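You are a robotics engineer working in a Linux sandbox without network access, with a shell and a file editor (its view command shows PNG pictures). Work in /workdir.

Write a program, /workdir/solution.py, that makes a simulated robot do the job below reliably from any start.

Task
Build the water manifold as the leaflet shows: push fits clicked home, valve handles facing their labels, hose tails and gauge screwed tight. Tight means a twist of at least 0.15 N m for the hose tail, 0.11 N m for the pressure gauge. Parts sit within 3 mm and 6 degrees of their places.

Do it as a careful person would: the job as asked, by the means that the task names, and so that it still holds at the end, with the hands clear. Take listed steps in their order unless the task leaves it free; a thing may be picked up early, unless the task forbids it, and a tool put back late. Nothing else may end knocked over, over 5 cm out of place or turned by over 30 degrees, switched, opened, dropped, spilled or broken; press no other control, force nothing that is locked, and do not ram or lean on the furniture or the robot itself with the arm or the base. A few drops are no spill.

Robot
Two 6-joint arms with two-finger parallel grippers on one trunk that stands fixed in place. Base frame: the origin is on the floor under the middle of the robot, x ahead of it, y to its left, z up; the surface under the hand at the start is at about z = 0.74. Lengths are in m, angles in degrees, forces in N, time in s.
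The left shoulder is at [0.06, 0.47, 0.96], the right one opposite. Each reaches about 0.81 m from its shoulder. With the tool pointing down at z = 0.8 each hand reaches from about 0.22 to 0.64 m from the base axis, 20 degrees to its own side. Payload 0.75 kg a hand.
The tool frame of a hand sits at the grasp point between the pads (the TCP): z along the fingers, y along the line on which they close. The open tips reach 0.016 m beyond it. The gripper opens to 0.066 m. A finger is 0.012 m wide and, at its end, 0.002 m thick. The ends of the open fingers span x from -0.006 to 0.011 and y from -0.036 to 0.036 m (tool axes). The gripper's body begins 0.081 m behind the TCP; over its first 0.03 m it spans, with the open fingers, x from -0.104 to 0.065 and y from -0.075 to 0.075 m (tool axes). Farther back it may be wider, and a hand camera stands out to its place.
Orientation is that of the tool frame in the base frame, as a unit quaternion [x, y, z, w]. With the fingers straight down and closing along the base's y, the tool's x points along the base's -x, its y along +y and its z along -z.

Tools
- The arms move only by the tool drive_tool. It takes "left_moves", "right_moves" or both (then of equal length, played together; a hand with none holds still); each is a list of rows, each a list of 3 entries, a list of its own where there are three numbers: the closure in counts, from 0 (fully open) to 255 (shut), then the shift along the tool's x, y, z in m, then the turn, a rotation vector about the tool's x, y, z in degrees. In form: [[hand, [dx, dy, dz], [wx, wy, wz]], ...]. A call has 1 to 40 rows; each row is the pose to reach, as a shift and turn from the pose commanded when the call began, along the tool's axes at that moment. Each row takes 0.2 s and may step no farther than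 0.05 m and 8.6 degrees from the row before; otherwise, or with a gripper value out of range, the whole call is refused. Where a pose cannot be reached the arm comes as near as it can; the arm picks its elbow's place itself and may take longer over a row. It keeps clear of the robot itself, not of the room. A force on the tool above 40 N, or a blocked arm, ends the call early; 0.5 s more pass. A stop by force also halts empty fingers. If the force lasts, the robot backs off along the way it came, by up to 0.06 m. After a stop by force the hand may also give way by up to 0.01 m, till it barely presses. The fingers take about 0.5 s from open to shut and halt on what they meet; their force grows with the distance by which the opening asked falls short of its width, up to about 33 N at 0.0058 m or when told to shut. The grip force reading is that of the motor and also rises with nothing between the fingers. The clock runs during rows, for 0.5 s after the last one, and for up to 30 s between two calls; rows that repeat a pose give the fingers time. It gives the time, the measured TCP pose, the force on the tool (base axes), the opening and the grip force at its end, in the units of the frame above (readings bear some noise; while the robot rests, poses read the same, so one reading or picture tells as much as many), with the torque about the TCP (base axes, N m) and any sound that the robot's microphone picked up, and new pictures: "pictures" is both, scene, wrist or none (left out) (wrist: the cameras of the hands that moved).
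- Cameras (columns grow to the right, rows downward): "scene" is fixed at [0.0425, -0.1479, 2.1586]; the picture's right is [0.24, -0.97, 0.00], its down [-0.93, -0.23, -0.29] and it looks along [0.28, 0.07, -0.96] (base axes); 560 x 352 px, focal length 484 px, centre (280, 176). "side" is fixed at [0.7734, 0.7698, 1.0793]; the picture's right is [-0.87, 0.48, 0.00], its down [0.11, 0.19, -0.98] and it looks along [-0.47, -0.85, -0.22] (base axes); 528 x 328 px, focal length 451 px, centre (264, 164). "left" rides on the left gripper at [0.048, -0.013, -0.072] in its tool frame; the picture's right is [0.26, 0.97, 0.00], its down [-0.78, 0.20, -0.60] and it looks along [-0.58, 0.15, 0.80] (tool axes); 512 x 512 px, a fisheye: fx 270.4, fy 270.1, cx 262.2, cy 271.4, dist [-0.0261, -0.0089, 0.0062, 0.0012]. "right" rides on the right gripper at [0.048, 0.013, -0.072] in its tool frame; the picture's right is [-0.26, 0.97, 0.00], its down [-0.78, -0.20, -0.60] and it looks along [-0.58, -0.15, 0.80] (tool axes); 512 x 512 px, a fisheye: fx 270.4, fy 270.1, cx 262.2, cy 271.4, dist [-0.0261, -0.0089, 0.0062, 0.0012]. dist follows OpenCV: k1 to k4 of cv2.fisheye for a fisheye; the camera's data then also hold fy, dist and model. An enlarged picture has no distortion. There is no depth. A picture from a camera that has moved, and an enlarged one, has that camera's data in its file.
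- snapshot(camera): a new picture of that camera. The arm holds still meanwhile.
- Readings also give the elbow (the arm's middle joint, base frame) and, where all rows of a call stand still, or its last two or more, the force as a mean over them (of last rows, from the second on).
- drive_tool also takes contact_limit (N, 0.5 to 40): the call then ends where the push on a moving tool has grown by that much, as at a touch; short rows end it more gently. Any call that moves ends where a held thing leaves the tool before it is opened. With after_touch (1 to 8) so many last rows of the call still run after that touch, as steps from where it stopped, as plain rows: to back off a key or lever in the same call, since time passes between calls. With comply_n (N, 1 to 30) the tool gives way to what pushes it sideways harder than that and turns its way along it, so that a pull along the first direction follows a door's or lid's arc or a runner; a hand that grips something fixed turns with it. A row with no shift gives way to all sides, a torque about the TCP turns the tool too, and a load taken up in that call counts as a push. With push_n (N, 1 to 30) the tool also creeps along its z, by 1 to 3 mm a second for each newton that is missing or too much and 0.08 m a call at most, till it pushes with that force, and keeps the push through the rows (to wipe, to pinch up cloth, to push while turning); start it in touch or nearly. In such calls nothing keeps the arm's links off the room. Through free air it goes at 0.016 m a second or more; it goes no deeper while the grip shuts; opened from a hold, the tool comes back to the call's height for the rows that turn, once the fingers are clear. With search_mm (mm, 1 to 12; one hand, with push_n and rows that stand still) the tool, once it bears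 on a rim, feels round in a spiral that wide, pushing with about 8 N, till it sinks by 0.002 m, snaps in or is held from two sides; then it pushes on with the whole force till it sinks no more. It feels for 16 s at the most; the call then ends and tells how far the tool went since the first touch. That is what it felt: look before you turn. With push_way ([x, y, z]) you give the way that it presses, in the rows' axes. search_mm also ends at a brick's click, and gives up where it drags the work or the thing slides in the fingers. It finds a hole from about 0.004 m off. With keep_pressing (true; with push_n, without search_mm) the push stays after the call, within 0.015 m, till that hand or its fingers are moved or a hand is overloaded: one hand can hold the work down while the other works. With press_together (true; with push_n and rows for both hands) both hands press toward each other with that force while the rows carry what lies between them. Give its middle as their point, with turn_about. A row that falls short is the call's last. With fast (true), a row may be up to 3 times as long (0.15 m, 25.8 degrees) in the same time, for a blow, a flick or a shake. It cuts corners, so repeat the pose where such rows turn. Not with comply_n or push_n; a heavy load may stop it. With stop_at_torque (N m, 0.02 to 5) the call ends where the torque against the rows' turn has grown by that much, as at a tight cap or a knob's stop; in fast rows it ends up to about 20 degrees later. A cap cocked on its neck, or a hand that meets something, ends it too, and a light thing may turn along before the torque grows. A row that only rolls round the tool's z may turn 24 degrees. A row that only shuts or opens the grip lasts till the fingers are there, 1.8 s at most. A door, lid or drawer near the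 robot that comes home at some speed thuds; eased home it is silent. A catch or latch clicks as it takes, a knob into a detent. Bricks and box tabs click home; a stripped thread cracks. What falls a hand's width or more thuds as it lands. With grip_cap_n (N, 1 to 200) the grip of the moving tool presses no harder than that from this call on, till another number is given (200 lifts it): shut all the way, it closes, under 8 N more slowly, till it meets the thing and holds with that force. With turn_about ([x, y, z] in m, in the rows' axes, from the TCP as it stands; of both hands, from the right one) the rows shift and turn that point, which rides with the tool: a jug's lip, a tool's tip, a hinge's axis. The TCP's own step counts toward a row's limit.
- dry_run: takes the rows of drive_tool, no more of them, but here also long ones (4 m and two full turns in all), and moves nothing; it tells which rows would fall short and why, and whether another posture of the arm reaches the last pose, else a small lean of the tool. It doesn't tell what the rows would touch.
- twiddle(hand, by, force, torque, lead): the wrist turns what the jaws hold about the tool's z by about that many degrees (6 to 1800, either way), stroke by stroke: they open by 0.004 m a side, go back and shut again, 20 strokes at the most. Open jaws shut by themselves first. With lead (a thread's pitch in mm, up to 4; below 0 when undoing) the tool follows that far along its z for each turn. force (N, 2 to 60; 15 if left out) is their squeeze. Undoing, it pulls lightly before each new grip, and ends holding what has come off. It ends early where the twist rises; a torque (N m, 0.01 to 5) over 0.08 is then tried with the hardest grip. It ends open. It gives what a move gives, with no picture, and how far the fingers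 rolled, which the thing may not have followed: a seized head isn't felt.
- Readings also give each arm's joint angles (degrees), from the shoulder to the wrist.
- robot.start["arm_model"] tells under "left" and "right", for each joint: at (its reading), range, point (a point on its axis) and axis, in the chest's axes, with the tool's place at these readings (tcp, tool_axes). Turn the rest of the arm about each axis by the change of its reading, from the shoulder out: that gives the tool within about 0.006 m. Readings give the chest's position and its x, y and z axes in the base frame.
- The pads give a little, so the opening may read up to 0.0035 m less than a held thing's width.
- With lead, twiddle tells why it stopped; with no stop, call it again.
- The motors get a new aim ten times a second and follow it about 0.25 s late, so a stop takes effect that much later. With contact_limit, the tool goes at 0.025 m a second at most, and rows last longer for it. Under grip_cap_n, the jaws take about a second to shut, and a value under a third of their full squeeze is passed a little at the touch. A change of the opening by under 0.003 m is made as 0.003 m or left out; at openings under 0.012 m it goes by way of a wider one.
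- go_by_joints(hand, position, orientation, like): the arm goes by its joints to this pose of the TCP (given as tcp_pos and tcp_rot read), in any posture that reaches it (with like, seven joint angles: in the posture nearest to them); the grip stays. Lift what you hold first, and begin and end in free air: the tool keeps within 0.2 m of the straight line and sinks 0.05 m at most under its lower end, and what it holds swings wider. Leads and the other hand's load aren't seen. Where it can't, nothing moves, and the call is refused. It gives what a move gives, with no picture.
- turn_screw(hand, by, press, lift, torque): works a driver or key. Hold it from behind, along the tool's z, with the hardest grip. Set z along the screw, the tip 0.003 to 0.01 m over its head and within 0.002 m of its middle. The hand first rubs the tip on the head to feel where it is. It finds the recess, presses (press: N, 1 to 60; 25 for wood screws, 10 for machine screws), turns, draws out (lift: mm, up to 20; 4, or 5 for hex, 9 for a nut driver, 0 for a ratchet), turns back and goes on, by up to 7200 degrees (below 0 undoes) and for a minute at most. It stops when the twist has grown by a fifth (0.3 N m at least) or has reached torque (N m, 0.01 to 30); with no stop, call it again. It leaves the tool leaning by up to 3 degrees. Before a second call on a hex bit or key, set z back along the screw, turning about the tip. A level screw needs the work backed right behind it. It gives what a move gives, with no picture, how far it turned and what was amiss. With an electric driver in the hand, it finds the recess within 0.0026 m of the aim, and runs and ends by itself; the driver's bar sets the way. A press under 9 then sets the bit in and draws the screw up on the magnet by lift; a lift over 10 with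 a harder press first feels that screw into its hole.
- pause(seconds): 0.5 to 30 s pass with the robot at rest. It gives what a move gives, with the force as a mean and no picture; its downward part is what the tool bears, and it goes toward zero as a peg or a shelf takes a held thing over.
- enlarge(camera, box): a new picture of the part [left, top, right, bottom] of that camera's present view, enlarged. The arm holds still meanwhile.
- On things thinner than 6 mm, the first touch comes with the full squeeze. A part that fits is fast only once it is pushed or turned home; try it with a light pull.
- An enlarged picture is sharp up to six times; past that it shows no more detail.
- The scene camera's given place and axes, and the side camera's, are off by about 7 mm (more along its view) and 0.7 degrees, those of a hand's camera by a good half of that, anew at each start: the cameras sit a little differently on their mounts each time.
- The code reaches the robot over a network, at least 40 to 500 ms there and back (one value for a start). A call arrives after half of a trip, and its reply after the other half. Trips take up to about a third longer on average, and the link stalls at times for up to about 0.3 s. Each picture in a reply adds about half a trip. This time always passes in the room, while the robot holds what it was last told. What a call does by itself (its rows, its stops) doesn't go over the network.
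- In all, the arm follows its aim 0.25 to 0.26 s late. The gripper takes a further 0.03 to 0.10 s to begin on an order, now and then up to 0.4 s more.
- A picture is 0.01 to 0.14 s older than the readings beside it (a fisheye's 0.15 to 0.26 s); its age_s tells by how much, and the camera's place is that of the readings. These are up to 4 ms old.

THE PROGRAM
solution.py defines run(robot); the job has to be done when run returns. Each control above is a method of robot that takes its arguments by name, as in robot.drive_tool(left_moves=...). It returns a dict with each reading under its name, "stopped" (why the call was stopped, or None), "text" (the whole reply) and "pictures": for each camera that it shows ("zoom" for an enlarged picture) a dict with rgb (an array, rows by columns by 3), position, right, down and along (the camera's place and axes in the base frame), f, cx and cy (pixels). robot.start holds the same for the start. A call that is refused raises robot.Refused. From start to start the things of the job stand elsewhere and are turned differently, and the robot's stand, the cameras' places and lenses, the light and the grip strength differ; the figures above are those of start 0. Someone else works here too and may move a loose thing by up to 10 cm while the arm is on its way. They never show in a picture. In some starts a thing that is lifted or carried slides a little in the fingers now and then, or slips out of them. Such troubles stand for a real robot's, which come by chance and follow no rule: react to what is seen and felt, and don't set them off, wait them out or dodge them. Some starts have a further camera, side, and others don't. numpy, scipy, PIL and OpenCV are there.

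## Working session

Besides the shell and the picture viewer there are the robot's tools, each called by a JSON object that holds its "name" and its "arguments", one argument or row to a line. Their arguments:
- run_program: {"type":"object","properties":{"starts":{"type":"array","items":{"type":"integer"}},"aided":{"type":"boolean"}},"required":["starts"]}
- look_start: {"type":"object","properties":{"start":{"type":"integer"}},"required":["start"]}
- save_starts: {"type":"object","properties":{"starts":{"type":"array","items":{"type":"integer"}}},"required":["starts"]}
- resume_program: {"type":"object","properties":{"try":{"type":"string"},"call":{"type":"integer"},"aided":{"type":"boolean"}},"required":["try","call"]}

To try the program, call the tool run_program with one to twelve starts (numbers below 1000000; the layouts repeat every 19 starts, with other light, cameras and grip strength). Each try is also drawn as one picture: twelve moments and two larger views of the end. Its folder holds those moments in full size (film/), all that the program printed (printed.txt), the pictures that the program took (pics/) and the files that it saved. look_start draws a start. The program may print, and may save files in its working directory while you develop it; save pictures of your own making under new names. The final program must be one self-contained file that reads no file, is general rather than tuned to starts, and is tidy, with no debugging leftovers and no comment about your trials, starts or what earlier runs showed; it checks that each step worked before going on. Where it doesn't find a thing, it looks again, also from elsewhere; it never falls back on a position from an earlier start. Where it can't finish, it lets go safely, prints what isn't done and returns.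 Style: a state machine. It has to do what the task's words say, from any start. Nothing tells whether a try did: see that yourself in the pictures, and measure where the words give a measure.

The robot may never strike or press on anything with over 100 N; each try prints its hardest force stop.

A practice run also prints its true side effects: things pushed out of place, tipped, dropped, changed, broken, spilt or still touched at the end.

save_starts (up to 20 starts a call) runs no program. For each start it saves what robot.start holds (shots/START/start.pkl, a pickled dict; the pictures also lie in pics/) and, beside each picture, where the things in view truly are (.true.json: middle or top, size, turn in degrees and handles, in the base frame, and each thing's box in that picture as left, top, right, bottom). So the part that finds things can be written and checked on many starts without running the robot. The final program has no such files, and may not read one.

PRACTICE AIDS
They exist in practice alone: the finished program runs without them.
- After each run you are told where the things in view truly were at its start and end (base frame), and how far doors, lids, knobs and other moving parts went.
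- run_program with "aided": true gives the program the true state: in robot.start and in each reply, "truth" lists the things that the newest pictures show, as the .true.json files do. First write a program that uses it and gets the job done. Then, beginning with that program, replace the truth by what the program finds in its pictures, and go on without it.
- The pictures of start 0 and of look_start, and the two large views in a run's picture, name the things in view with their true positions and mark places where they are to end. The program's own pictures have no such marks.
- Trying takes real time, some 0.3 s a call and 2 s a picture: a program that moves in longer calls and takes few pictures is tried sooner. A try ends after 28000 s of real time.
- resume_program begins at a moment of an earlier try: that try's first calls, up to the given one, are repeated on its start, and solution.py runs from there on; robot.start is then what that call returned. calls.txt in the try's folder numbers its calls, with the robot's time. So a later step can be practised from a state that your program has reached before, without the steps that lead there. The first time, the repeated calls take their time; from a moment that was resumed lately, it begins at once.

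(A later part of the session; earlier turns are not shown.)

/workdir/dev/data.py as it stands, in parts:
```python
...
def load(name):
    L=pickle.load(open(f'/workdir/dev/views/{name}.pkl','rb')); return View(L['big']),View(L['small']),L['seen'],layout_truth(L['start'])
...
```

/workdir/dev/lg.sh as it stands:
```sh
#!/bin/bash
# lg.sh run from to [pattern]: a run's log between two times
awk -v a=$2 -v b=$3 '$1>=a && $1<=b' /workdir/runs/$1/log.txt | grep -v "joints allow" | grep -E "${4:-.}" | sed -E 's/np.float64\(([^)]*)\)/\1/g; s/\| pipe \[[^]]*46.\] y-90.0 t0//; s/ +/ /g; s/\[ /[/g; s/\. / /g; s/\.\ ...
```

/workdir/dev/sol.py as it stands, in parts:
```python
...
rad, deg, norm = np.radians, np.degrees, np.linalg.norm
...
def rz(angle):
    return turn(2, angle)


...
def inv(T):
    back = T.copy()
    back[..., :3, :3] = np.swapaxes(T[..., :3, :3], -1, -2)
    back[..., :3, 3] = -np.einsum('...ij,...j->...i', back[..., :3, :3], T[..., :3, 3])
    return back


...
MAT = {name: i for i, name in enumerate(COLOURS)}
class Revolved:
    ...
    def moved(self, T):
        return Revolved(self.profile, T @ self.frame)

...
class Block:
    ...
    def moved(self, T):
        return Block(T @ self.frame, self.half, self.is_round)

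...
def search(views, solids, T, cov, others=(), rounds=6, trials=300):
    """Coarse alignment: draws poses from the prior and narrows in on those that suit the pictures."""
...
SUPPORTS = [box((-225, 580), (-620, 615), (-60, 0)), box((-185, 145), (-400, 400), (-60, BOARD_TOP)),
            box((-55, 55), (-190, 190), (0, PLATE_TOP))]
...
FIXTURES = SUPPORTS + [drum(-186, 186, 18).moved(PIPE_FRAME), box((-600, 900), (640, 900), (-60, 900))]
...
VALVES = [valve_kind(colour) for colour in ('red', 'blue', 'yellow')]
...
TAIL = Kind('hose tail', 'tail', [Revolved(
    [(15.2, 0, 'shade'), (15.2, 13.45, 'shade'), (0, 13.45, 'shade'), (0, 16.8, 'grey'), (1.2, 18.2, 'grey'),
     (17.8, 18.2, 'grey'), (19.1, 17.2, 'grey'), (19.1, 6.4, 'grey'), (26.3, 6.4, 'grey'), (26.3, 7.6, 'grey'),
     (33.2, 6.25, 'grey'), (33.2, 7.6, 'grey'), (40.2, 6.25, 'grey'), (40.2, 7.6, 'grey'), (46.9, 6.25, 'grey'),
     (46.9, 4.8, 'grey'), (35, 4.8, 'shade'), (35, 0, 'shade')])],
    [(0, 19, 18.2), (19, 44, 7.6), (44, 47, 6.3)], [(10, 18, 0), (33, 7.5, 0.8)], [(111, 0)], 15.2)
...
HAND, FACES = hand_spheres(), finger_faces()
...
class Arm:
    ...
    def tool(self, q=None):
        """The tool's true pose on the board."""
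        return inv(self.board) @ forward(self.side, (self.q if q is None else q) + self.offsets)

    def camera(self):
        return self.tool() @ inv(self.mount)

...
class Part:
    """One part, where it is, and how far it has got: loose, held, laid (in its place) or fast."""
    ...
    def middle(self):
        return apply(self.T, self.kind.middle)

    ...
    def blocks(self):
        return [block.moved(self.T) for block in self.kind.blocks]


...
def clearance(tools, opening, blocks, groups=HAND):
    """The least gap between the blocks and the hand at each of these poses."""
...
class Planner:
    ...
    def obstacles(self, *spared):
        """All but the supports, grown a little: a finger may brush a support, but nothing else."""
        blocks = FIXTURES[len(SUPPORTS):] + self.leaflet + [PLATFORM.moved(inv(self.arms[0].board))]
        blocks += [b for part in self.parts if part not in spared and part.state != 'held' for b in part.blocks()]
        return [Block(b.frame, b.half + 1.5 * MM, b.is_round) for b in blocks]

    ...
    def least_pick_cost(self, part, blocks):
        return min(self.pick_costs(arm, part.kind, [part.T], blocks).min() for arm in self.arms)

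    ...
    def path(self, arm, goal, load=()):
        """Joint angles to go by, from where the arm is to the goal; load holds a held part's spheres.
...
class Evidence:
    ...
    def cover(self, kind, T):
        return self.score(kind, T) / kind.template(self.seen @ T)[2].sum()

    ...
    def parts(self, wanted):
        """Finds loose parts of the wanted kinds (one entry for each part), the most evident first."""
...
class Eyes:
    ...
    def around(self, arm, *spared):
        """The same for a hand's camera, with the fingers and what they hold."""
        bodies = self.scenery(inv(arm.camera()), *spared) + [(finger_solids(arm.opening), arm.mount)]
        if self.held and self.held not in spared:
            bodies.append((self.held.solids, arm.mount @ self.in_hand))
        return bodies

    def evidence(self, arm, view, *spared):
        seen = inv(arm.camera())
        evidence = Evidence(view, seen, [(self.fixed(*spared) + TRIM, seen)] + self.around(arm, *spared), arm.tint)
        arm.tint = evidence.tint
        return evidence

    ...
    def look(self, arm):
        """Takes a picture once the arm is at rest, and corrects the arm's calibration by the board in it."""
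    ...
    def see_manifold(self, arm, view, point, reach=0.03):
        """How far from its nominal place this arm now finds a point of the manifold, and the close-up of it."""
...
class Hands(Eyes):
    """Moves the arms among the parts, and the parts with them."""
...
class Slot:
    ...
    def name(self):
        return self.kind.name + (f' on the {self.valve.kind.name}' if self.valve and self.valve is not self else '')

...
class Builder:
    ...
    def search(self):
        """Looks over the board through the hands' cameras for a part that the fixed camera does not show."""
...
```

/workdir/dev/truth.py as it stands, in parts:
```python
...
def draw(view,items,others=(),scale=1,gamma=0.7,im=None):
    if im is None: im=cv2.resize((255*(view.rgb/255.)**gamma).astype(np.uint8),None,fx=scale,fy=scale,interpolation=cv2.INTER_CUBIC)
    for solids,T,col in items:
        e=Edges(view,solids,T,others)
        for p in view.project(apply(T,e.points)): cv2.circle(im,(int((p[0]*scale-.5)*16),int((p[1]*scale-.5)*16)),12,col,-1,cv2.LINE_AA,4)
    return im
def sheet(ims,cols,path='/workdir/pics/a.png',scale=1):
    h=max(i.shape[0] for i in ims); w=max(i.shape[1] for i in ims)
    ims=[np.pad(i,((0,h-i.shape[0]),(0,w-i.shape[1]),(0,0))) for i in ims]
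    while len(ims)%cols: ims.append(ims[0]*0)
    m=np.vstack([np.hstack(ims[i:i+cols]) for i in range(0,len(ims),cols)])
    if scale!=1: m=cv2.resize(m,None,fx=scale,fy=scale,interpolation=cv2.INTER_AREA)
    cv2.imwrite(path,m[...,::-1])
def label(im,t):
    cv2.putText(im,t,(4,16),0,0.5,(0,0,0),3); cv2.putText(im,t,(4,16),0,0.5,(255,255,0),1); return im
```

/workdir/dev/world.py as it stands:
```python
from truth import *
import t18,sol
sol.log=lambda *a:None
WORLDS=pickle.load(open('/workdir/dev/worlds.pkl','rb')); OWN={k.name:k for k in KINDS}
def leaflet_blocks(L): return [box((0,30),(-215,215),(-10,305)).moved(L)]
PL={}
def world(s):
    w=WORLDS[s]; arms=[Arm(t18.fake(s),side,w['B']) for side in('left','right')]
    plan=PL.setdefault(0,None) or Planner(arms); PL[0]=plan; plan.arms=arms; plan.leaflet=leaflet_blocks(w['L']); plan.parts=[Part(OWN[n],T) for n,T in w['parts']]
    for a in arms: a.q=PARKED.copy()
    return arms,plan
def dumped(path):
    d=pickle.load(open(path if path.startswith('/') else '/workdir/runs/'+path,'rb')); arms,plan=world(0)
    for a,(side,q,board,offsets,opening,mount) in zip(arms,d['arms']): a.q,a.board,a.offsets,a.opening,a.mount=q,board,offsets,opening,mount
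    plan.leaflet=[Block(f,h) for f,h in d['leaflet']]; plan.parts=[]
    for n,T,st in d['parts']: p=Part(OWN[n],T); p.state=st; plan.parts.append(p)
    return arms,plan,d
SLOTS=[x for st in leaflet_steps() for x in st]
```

```bash
cd /workdir && bash dev/lg.sh 024_start2 385 402 "" 150 | grep -vE "shift|path" | tail -9; echo; bash dev/lg.sh 024_start4 385 420 "" 150 | grep -vE "shift|path" | head -24; ls runs/024_start4/pics | tail -32 | tr '\n' ' '; cat dev/pick.py
```

```text
 392.5 ## check_fit yellow valve
 392.5 look right refine 0.88 959 [-1 -0.5 0.8] [0.2 0.1 0 ]
 392.5 standing yellow valve 0.81 0.28 [0.4 -0.7 0.7] [-0.3 -0.5 -73.7] 1.54
 392.5 truth | pipe [12 -43 107] y241 t0 | valve [4 -43 165] y3 t1 mine [12 -42 166]
 392.5 ## secure yellow valve
 392.5 ## face_label yellow valve
 398.4 look right refine 0.9 983 [-0.3 0.3 -0.1] [0.3 0.1 0.2]
 401.5 TROUBLE something is in the way of the right hand
 401.5 ## recover yellow valve

 397.5 look left refine 0.77 697 [-0.3 -0 0.1] [-0.4 -0 -0 ]
 397.5 locate yellow valve [(1.43, 0.73)] 0.7 [-0.4 -0.8 0.4] [-3.5 0.8 0.2]
 397.5 truth | valve [115 126 28] y172 t90 mine [113 118 32]
 404.7 look left refine 0.76 682 [-1.1 -0.3 0 ] [-0.4 -0.4 0 ]
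 404.7 locate yellow valve [(1.47, 0.79)] 0.68 [-0.9 0.3 0.1] [-3.2 0.4 -0 ]
 404.7 truth | valve [115 126 28] y172 t90 mine [112 118 32]
 407.6 TROUBLE something is in the way of the left hand
 407.6 ## recover yellow valve
 411.2 ## survey yellow valve
 416.5 board [0.5 0.02] [-0.7 -0.3 0 ] [0 0 -0]
 416.5 survey 14 missing []
 416.5 ## choose yellow valve
 416.5 == leg yellow valve 13.3 left True [112 118 32] [12 -42 134]
 416.5 ## pick yellow valve
379_scene.json 379_scene.png 380_zoom.json 380_zoom.png 381_zoom.json 381_zoom.png 382_zoom.json 382_zoom.png 383_zoom.json 383_zoom.png 384_zoom.json 384_zoom.png 385_zoom.json 385_zoom.png 386_zoom.json 386_zoom.png 387_scene.json 387_scene.png 388_zoom.json 388_zoom.png 389_zoom.json 389_zoom.png 390_zoom.json 390_zoom.png 391_zoom.json 391_zoom.png 392_zoom.json 392_zoom.png 393_zoom.json 393_zoom.png 394_zoom.json 394_zoom.png """pick.py run cols scale name... : a sheet of some of a run's pictures"""
import sys,cv2,numpy as np,glob
run=sys.argv[1]; cols=int(sys.argv[2]); sc=float(sys.argv[3]); ims=[]
for n in sys.argv[4:]:
    f=glob.glob(f'/workdir/runs/{run}/pics/{int(n):03d}_*.png')[0] if n.isdigit() else f'/workdir/runs/{run}/{n}'
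    im=cv2.imread(f); im=(255*(im/255.)**0.6).astype(np.uint8); cv2.putText(im,n,(4,22),0,0.8,(0,255,255),2); ims.append(im)
h=max(i.shape[0] for i in ims); w=max(i.shape[1] for i in ims)
ims=[np.pad(i,((0,h-i.shape[0]),(0,w-i.shape[1]),(0,0))) for i in ims]
while len(ims)%cols: ims.append(ims[0]*0)
cv2.imwrite('/workdir/pics/a.png',cv2.resize(np.vstack([np.hstack(ims[i:i+cols]) for i in range(0,len(ims),cols)]),None,fx=sc,fy=sc,interpolation=cv2.INTER_AREA))
```

```bash
cd /workdir && grep -nE " 39[0-9]\.[0-9] s| 40[01]\.[0-9] s" runs/024_start2/calls.txt | tr '\n' ';'; echo; python - <<'EOF'
import json,glob
for r,(a,b) in (('024_start2',(391,399)),('024_start4',(396,408))):
    for f in sorted(glob.glob(f'/workdir/runs/{r}/pics/*.json')):
        d=json.load(open(f))
        if 'k' not in dir(): k=1; print(d.keys())
        t=d.get('t',d.get('time'))
        if t and a<=t<=b: print(f,t)
EOF
cat dev/truth.py | head -60
```

```text
261:261 390.6 s drive_tool;262:262 392.5 s drive_tool;263:263 392.8 s enlarge;264:264 396.1 s go_by_joints;265:265 397.2 s go_by_joints;266:266 398.4 s drive_tool;267:267 398.8 s enlarge;268:268 400.3 s drive_tool;269:269 401.5 s drive_tool;
dict_keys(['position', 'right', 'down', 'along', 'f', 'cx', 'cy', 'fy', 'dist', 'model', 'age_s'])
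from sol import *
import json,glob,pickle
np.set_printoptions(suppress=True,linewidth=200,precision=2)
NAMES={'short riser pipe':RISERS[0],'medium riser pipe':RISERS[1],'long riser pipe':RISERS[2],'red valve':VALVES[0],'blue valve':VALVES[1],'yellow valve':VALVES[2],'gauge adaptor':ADAPTOR,'strainer washer':WASHER,'hose tail':TAIL,'pressure gauge':GAUGE}
def things(s): return json.load(open(glob.glob(f'/workdir/shots/{s%19}/pics/*scene*.true.json')[0]))['things']
def true_board(t):
    c=[x for x in t if x['name']=='manifold pipe'][0]['centre']; return shift(c[0],c[1],0.74)
def true_mid(k): return k.middle-[0.008*(not k.is_round),0,0]
def guesses(x,B,azs=None):
    k=NAMES[x['name']]; out=[]
    if azs is None: azs=np.arange(0,360,15) if x['tilt']>5 else [0]
    for az in azs:
        for roll in ((0,) if k.is_round else (116,-116,90,-90,70,-70,150,-150,0) if x['tilt']>20 else np.arange(0,360,20)):
            R=rz(az)@ry(x['tilt'])@rz(roll); out.append(inv(B)@shift(*(x['centre']-apply(R,true_mid(k))))@R)
    return out
def draw(view,items,others=(),scale=1,gamma=0.7,im=None):
    if im is None: im=cv2.resize((255*(view.rgb/255.)**gamma).astype(np.uint8),None,fx=scale,fy=scale,interpolation=cv2.INTER_CUBIC)
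    for solids,T,col in items:
        e=Edges(view,solids,T,others)
        for p in view.project(apply(T,e.points)): cv2.circle(im,(int((p[0]*scale-.5)*16),int((p[1]*scale-.5)*16)),12,col,-1,cv2.LINE_AA,4)
    return im
def sheet(ims,cols,path='/workdir/pics/a.png',scale=1):
    h=max(i.shape[0] for i in ims); w=max(i.shape[1] for i in ims)
    ims=[np.pad(i,((0,h-i.shape[0]),(0,w-i.shape[1]),(0,0))) for i in ims]
    while len(ims)%cols: ims.append(ims[0]*0)
    m=np.vstack([np.hstack(ims[i:i+cols]) for i in range(0,len(ims),cols)])
    if scale!=1: m=cv2.resize(m,None,fx=scale,fy=scale,interpolation=cv2.INTER_AREA)
    cv2.imwrite(path,m[...,::-1])
def label(im,t):
    cv2.putText(im,t,(4,16),0,0.5,(0,0,0),3); cv2.putText(im,t,(4,16),0,0.5,(255,255,0),1); return im
```

```bash
cd /workdir && cat > dev/cases.py <<'EOF'
"""the close-ups of standing parts in runs, rebuilt offline"""
from world import *
import re,os
from PIL import Image
def picture(f):
    d=json.load(open(f[:-4]+'.json')); d['rgb']=np.array(Image.open(f).convert('RGB')); return d
class Fake:
    def __init__(s,zoom): s.zoom=zoom
    def enlarge(s,**k): return dict(pictures=dict(zoom=s.zoom))
def cases(run,pattern=r'standing (\D+) '):
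    d=f'/workdir/runs/{run}/'; L=open(d+'log.txt').read().splitlines(); calls=pickle.load(open(d+'calls.pkl','rb'))
    en=[float(l.split()[1]) for l in open(d+'calls.txt') if 'enlarge' in l]
    pics=sorted(glob.glob(d+'pics/*.png'),key=lambda f:int(os.path.basename(f).split('_')[0])); zooms=[i for i,f in enumerate(pics) if 'zoom' in f]
    ck=None; slot=None
    for n,l in enumerate(L):
        if 'CHECKPOINT' in l: ck=l.split()[2]
        if '##' in l: slot=l.split(None,3)[3].strip()
        m=re.search(pattern,l)
        if not m: continue
        t=float(l.split()[0]); k=next(i for i,x in enumerate(en) if x>=t); z=zooms[k]; w=next(f for f in pics[z::-1] if 'zoom' not in f)
        side='left' if 'left' in os.path.basename(w) else 'right'
        c=[c for c in calls if c[1]==side and c[0]<=t+0.06][-1]
        yield dict(run=run,t=t,kind=m[1].strip(),slot=slot,wide=w,zoom=pics[z],side=side,q=c[3],opening=c[6],ck=d+f'ck{ck}.pkl',line=l,truth=L[n+1])
def rebuilt(c):
    st=pickle.load(open(c['ck'],'rb')); arms,plan=world(0)
    for a,v in zip(arms,st['arms']): vars(a).update(v)
    plan.parts=[]
    for n,T,state,_ in st['parts']: p=Part(OWN[n],T); p.state=state; plan.parts.append(p)
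    arm=arms[c['side']=='right']; arm.q,arm.opening=c['q'],c['opening']; arm.reply=dict(pictures={arm.side:picture(c['wide'])})
    arm.cov=arm.cov*2
    H=Hands(Fake(picture(c['zoom'])),plan); slot=next(s for s in SLOTS if s.name==c['slot'])
    if slot.kind.name!=c['kind']: slot=slot.valve
    here=[p for p in plan.parts if p.kind is slot.kind and p.state!='loose' and norm(p.T[:2,3]-slot.goal[:2,3])<0.01]
    part=here[0] if here else next(p for p in plan.parts if p.kind is slot.kind and p.state=='loose')
    if not here: part.T,part.state=slot.goal,'laid'
    if slot.kind in VALVES and 'tail' in c['slot']:
        s=next(s for s in SLOTS if s.name==c['slot']); p=next(p for p in plan.parts if p.kind is TAIL and p.state=='loose'); p.T,p.state=s.goal,'fast'
    return H,arm,part,slot
EOF
cat > dev/t38.py <<'EOF'
from cases import *
sol.note_fit=sol.tell=lambda *a:None; sol.show=lambda T:''
ims=[]
for c in cases('024_start2'):
    if 'valve' in c['kind'] and c['t']<420 or 540<c['t']<600:
        H,arm,part,slot=rebuilt(c); view=H.look(arm); moved,close=H.see_manifold(arm,view,part.middle)
        y=re.search(r'valve \[[^\]]*\] y(-?\d+)',c['truth']); T=moved@slot.goal@rz(float(y[1]))
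        ev=H.evidence(arm,close,part); seen=inv(arm.camera())
        print(c['t'],c['kind'],y[1],ev.tint,[round(ev.cover(part.kind,moved@slot.goal@rz(float(y[1])+a)),2) for a in range(0,360,30)])
        im=draw(close,[(part.solids,seen@T,(0,255,0))],H.around(arm,part),gamma=0.6); ims.append(label(im,f"{c['t']}"))
        col=MAT[part.kind.name.split()[0]] if 'valve' in c['kind'] else MAT['grey']
        g=np.dstack([ev.gain[col],ev.gain[MAT['pvc']],0*ev.gain[0]]); ims.append(cv2.resize(((g+1.15)/2*255).clip(0,255).astype(np.uint8),(512,512),interpolation=cv2.INTER_NEAREST))
sheet(ims[-12:],4,scale=0.55)
EOF
cd dev && OMP_NUM_THREADS=1 timeout 300 python t38.py
```

```text
239.0 red valve 107 [ 0.02 -0.05  0.06] [np.float64(-0.15), np.float64(-0.24), np.float64(-0.21), np.float64(-0.22), np.float64(-0.19), np.float64(-0.17), np.float64(-0.15), np.float64(-0.15), np.float64(-0.15), np.float64(-0.16), np.float64(-0.15), np.float64(-0.15)]
263.2 red valve 3 [ 0.06 -0.04 -0.19] [np.float64(0.28), np.float64(-0.19), np.float64(-0.2), np.float64(-0.12), np.float64(-0.09), np.float64(-0.07), np.float64(-0.03), np.float64(-0.03), np.float64(-0.14), np.float64(-0.12), np.float64(-0.1), np.float64(-0.06)]
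308.9 blue valve 242 [ 0.05 -0.04 -0.19] [np.float64(-0.17), np.float64(-0.15), np.float64(-0.15), np.float64(-0.18), np.float64(-0.18), np.float64(-0.21), np.float64(-0.18), np.float64(-0.16), np.float64(-0.15), np.float64(-0.17), np.float64(-0.15), np.float64(-0.15)]
332.6 blue valve -10 [ 0.02 -0.05  0.02] [np.float64(0.46), np.float64(0.14), np.float64(-0.11), np.float64(-0.05), np.float64(0.02), np.float64(0.1), np.float64(0.37), np.float64(0.37), np.float64(0.07), np.float64(0.07), np.float64(0.03), np.float64(-0.04)]
349.4 blue valve 2 [ 0.03 -0.06  0.03] [np.float64(0.04), np.float64(-0.14), np.float64(-0.15), np.float64(-0.13), np.float64(-0.12), np.float64(-0.04), np.float64(-0.01), np.float64(-0.02), np.float64(-0.09), np.float64(-0.17), np.float64(-0.21), np.float64(-0.14)]
392.5 yellow valve 3 [ 0.07 -0.07 -0.03] [np.float64(0.22), np.float64(0.12), np.float64(-0.09), np.float64(-0.09), np.float64(-0.1), np.float64(-0.16), np.float64(-0.11), np.float64(-0.09), np.float64(-0.12), np.float64(0.15), np.float64(0.27), np.float64(0.17)]
416.2 yellow valve -5 [ 0.06 -0.07 -0.02] [np.float64(-0.02), np.float64(-0.28), np.float64(-0.29), np.float64(-0.36), np.float64(-0.27), np.float64(-0.01), np.float64(-0.06), np.float64(-0.01), np.float64(0.01), np.float64(-0.1), np.float64(-0.12), np.float64(0.1)]
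570.0 hose tail 3 [ 0.05 -0.05  0.  ] [np.float64(-0.46), np.float64(-0.46), np.float64(-0.47), np.float64(-0.45), np.float64(-0.42), np.float64(-0.45), np.float64(-0.45), np.float64(-0.43), np.float64(-0.46), np.float64(-0.44), np.float64(-0.45), np.float64(-0.46)]
```

View /workdir/pics/a.png

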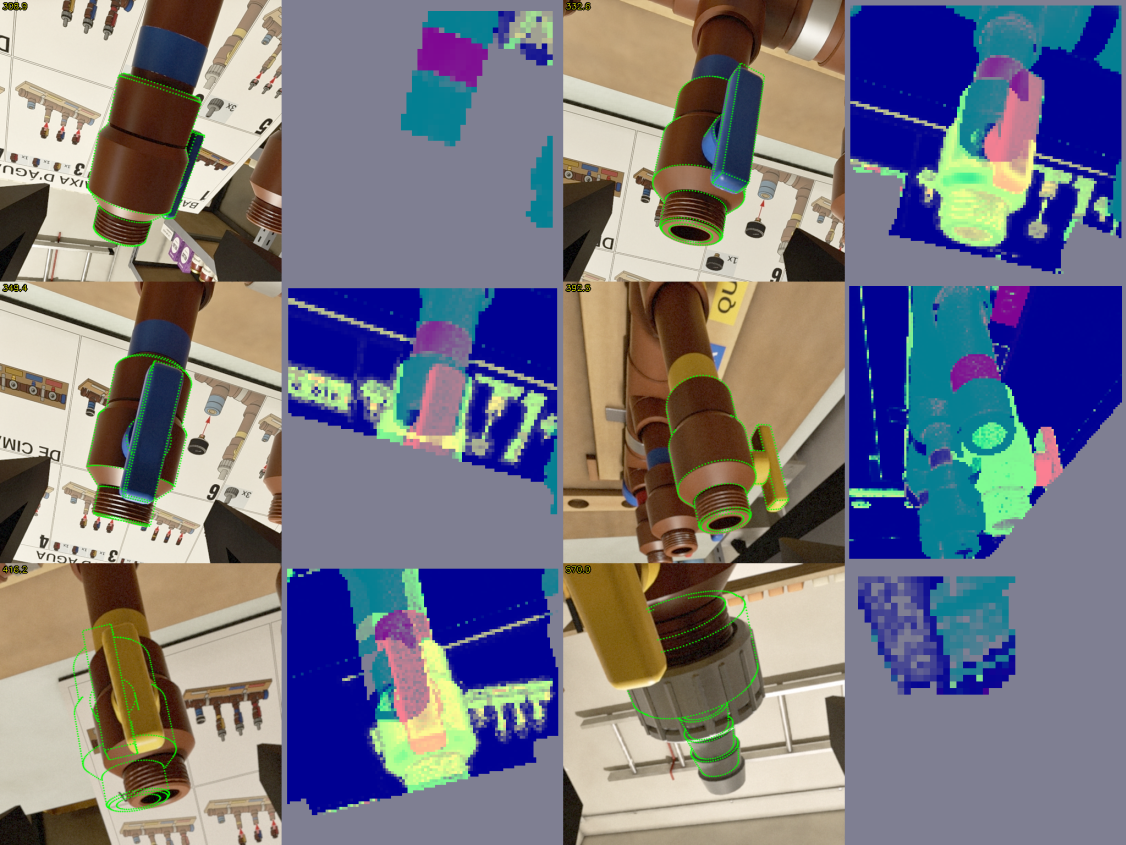

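```bash
cd /workdir && ls runs/024_start4/*.pkl | tr '\n' ' '; cat > dev/t39.py <<'EOF'
from world import *
import sys
run,name,side=sys.argv[1:4]
arms,plan,d=dumped(f'{run}/{name}.pkl'); arm=arms[side=='right']; t0=float(name[7:])
calls=pickle.load(open(f'/workdir/runs/{run}/calls.pkl','rb'))
for c in calls:
    if c[1]==side and t0-8<c[0]<t0+0.7:
        T=arm.tool(c[3]); print(round(c[0],1),'q',c[3].round(1),'cmd-q',(c[2]-c[3]).round(1),'tcp',(T[:3,3]*1000).round(),'z',T[:3,2],'x',T[:3,0],'F',c[4].round(0),c[6])
T=arm.tool()
for gi,g in enumerate(HAND):
    gaps=[(round(1000*clearance(T[None],arm.opening,p.blocks(),[g])[0],1),p.kind.name) for p in plan.parts]+[(round(1000*clearance(T[None],arm.opening,b,[g])[0],1),n) for n,b in(('leaflet',plan.leaflet),('supports',SUPPORTS),('fix',FIXTURES[len(SUPPORTS):]))]
    print(gi,sorted(gaps)[:2])
EOF
cd dev && python t39.py 024_start4 trouble408 left 2>&1 | sed -E 's/np.float64\(([^)]*)\)/\1/g'
```

```text
runs/024_start4/calls.pkl runs/024_start4/ck0.pkl runs/024_start4/ck1.pkl runs/024_start4/ck2.pkl runs/024_start4/ck3.pkl runs/024_start4/ck4.pkl runs/024_start4/ck5.pkl runs/024_start4/ck6.pkl runs/024_start4/trouble408.pkl runs/024_start4/trouble442.pkl runs/024_start4/trouble448.pkl 401.6 q [ 16.3  20.1  86.6 -91.3 -31.  -58.5] cmd-q [   8.3   37.   -44.2  110.9  100.6 -108.2] tcp [105. 198. 349.] z [ 0.65 -0.72 -0.24] x [0.59 0.28 0.76] F [ 3. -1. -0.] 0.0496
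403.7 q [  23.3   56.9   45.7 -156.4  -67.1   10.4] cmd-q [ -7.1 -37.8  40.6  64.7  35.8 -68.3] tcp [ 81. 151.  91.] z [ 0.02 -0.45 -0.89] x [ 0.99 -0.11  0.07] F [-8.  3.  0.] 0.0496
404.7 q [  23.3   56.9   45.7 -156.4  -67.1   10.4] cmd-q [ 0.1 -0.5 -0.8 -0.2 -0.2  0.4] tcp [ 81. 151.  91.] z [ 0.02 -0.45 -0.89] x [ 0.99 -0.11  0.07] F [-5.  2.  1.] 0.0496
406.4 q [  23.1   61.2   42.6 -152.8  -65.8    8.4] cmd-q [ 0.3 -4.8  2.3 -3.8 -1.6  2.5] tcp [ 86. 141.  68.] z [ 0.01 -0.5  -0.87] x [ 0.99 -0.11  0.07] F [-7.  3.  1.] 0.0496
407.6 q [  24.    64.6   39.  -152.5  -64.2    9.3] cmd-q [-1.1 -4.3  3.6  0.2 -1.  -1.2] tcp [ 92. 128.  53.] z [ 0.03 -0.51 -0.86] x [ 0.99 -0.09  0.09] F [-8.  4.  8.] 0.0493
0 [(2.3, 'yellow valve'), (13.7, 'supports')]
1 [(17.3, 'yellow valve'), (26.3, 'supports')]
2 [(30.0, 'blue riser'), (30.0, 'blue valve')]
3 [(10.3, 'yellow valve'), (30.0, 'blue riser')]
4 [(23.1, 'yellow valve'), (25.9, 'red valve')]
5 [(18.5, 'red valve'), (30.0, 'blue riser')]
6 [(30.0, 'blue riser'), (30.0, 'blue valve')]
7 [(21.4, 'red valve'), (30.0, 'blue riser')]
8 [(30.0, 'blue riser'), (30.0, 'blue valve')]
```

```bash
cd /workdir && cat > dev/t40.py <<'EOF'
from world import *
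import sys
for s in range(int(sys.argv[1]),19,2):
    arms,plan=world(s); out=[]
    for p in plan.parts:
        slot=[x for x in SLOTS if x.kind is p.kind][-1]; i=SLOTS.index(slot)
        later=[b.moved(x.goal) for x in SLOTS[:i] for b in x.kind.blocks]
        gone=[o for o in plan.parts if SLOTS.index([x for x in SLOTS if x.kind is o.kind][-1])<i]
        now=plan.least_pick_cost(p,plan.obstacles(p)); then=plan.least_pick_cost(p,plan.obstacles(p,*gone)+later)
        if max(now,then)>3.5: out.append(f"{p.kind.name.replace('strainer ','').replace('pressure ','').replace('hose ','')} {(p.middle[:2]*1000).round().astype(int).tolist()} {now:.1f}>{then:.1f}")
    print(s,'; '.join(out),flush=True)
EOF
cd dev && (OMP_NUM_THREADS=1 timeout 500 python t40.py 0 > /tmp/a0 & OMP_NUM_THREADS=1 timeout 500 python t40.py 1 > /tmp/a1; wait; sort -n /tmp/a0 /tmp/a1)
```

```text
0 
1 tail [106, 92] 3.0>6.0
2 
3 
4 yellow valve [113, 119] 2.4>5.2
5 
6 
7 
8 
9 
10 
11 yellow valve [112, 61] 2.9>4.0
12 yellow valve [-209, 190] 4.2>4.2
13 washer [154, -166] inf>inf
14 tail [147, 79] 4.9>inf
15 tail [111, 104] 3.4>4.1
16 
17 yellow valve [-204, 201] 5.5>5.5
18 
```

```bash
cd /workdir && bash dev/lg.sh 024_start6 985 993 "look|shift|standing|truth" 170;  bash dev/lg.sh 024_start6 676 800 "leg|locate|standing|truth|again|found|TROUBLE|eased" 170 | head -30; echo; bash dev/lg.sh 024_start8 1420 1480 "leg|locate|truth|again|found|TROUBLE" 170 | tail -8
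```

```text
 988.0 truth total 1131 | washer [11 128 161] y198 t0 | valve [4 128 130] y-3 t0 | tail [12 128 177] y221 t0 mine [12 128 177]
 992.4 look left refine 0.94 806 [-0.1 -0.4 -0.1] [0.4 -0 0 ]
 992.4 shift 0.85 1477 [0.4 -0 0.1]
 992.4 standing hose tail 0.75 0.49 [0.1 -0.1 2.9] [0.5 -0.9 35.6] 4.93
 992.4 truth | washer [11 128 161] y198 t0 | valve [4 128 130] y-3 t0 | tail [12 128 177] y221 t0 mine [12 128 177]
 678.8 eased [-1.6 -1.3 11 ] [0.2 -0.5 -0.4] F [0.9 -1.7 1.9] T [0.02 0.02 -0.11]
 682.1 standing hose tail 0.68 -0.34 [-2 -0.6 10.9] [0.5 -1.8 19.6] 5.0
 682.1 truth | washer [12 -43 202] y69 t35 | valve [4 -43 165] y2 t0 | tail [11 -43 223] y-23 t1 mine [12 -42 218]
 682.1 TROUBLE it does not sit in its place
 687.6 found hose tail 217 0.62 0.51 [-36 -74 50]
 687.6 == leg hose tail 3.5 left True [-36 -74 50] [12 -42 188]
 701.5 locate hose tail [(-0.6, 0.21)] -0.81 [-5.9 -5.3 -1 ] [0.5 -2.4 -0 ]
 701.5 again [(-0.6, 0.21)] -0.81 [-6.1 -5 -0.9] [-0.4 -2.7 -0 ]
 701.5 TROUBLE the hose tail is not where it was seen
 707.1 found hose tail 236 0.65 0.5 [-36 -75 50]
 707.1 == leg hose tail 3.7 left True [-36 -75 50] [12 -42 188]
 721.1 locate hose tail [(-0.76, 0.16)] -0.92 [-3.3 1.2 -2 ] [-0.7 2.4 0 ]
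 721.1 again [(-0.52, 0.17), (-0.71, 0.2)] -0.67 [13.9 -28.9 -6.6] [-73.8 89.3 52.6]
 721.1 TROUBLE the hose tail is not where it was seen
 726.3 found hose tail 217 0.62 0.51 [-36 -74 50]
 726.3 == leg hose tail 3.8 left True [-36 -74 50] [12 42 170]
 738.5 locate hose tail [(-0.67, 0.21)] -0.88 [-4.5 0.4 0.5] [-2.4 -3.5 0 ]
 738.5 again [(-0.05, 0.22), (-0.68, 0.2)] -0.25 [-24.1 -42.1 -9.7] [-87.1 79.7 63.3]
 738.5 TROUBLE the hose tail is not where it was seen
 744.1 found hose tail 219 0.61 0.52 [-36 -74 50]
 744.1 == leg hose tail 3.9 left True [-36 -74 50] [12 42 170]
 757.1 locate hose tail [(-0.42, 0.31)] -0.73 [4.2 -5.9 1.1] [-1.4 6.6 0.1]
 757.1 again [(-0.43, 0.31)] -0.74 [5.5 -4.6 0.8] [-1.4 7.2 0.1]
 757.1 TROUBLE the hose tail is not where it was seen
 764.4 found hose tail 227 0.63 0.52 [-36 -74 50]
 764.4 == leg hose tail 3.9 left True [-36 -74 50] [12 42 170]
 778.0 locate hose tail [(-0.65, 0.18)] -0.82 [10.6 5.8 0.6] [-3.9 1.2 0.1]
 778.0 again [(-0.08, 0.26), (-0.2, 0.24), (-0.64, 0.18)] -0.22 [195 -31.3 -24.5] [178.2 -14.5 -11 ]
 778.0 TROUBLE the hose tail is not where it was seen
 783.7 found hose tail 220 0.62 0.51 [-36 -74 50]

1444.4 TROUBLE the hose tail is not where it was seen
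1449.1 found hose tail 854 0.92 0.74 [-105 -299 27]
1449.1 == leg hose tail 7.4 right False [-105 -299 27] [-140 -22 36]
1457.4 locate hose tail [(1.12, 0.73)] 0.39 [-1.3 1.6 1.2] [-0.3 -0.3 0.2]
1457.4 truth | tail [-99 -301 27] y134 t111 mine [-107 -298 28]
1479.8 locate hose tail [(1.24, 0.73)] 0.52 [-1.7 -1.2 1.1] [-1.6 0.1 -2.4]
1479.8 truth | tail [-138 -3 27] y-87 t111 mine [-142 -1 28]
1479.8 == leg hose tail 2.3 left True [-142 -1 28] [12 128 153]
```

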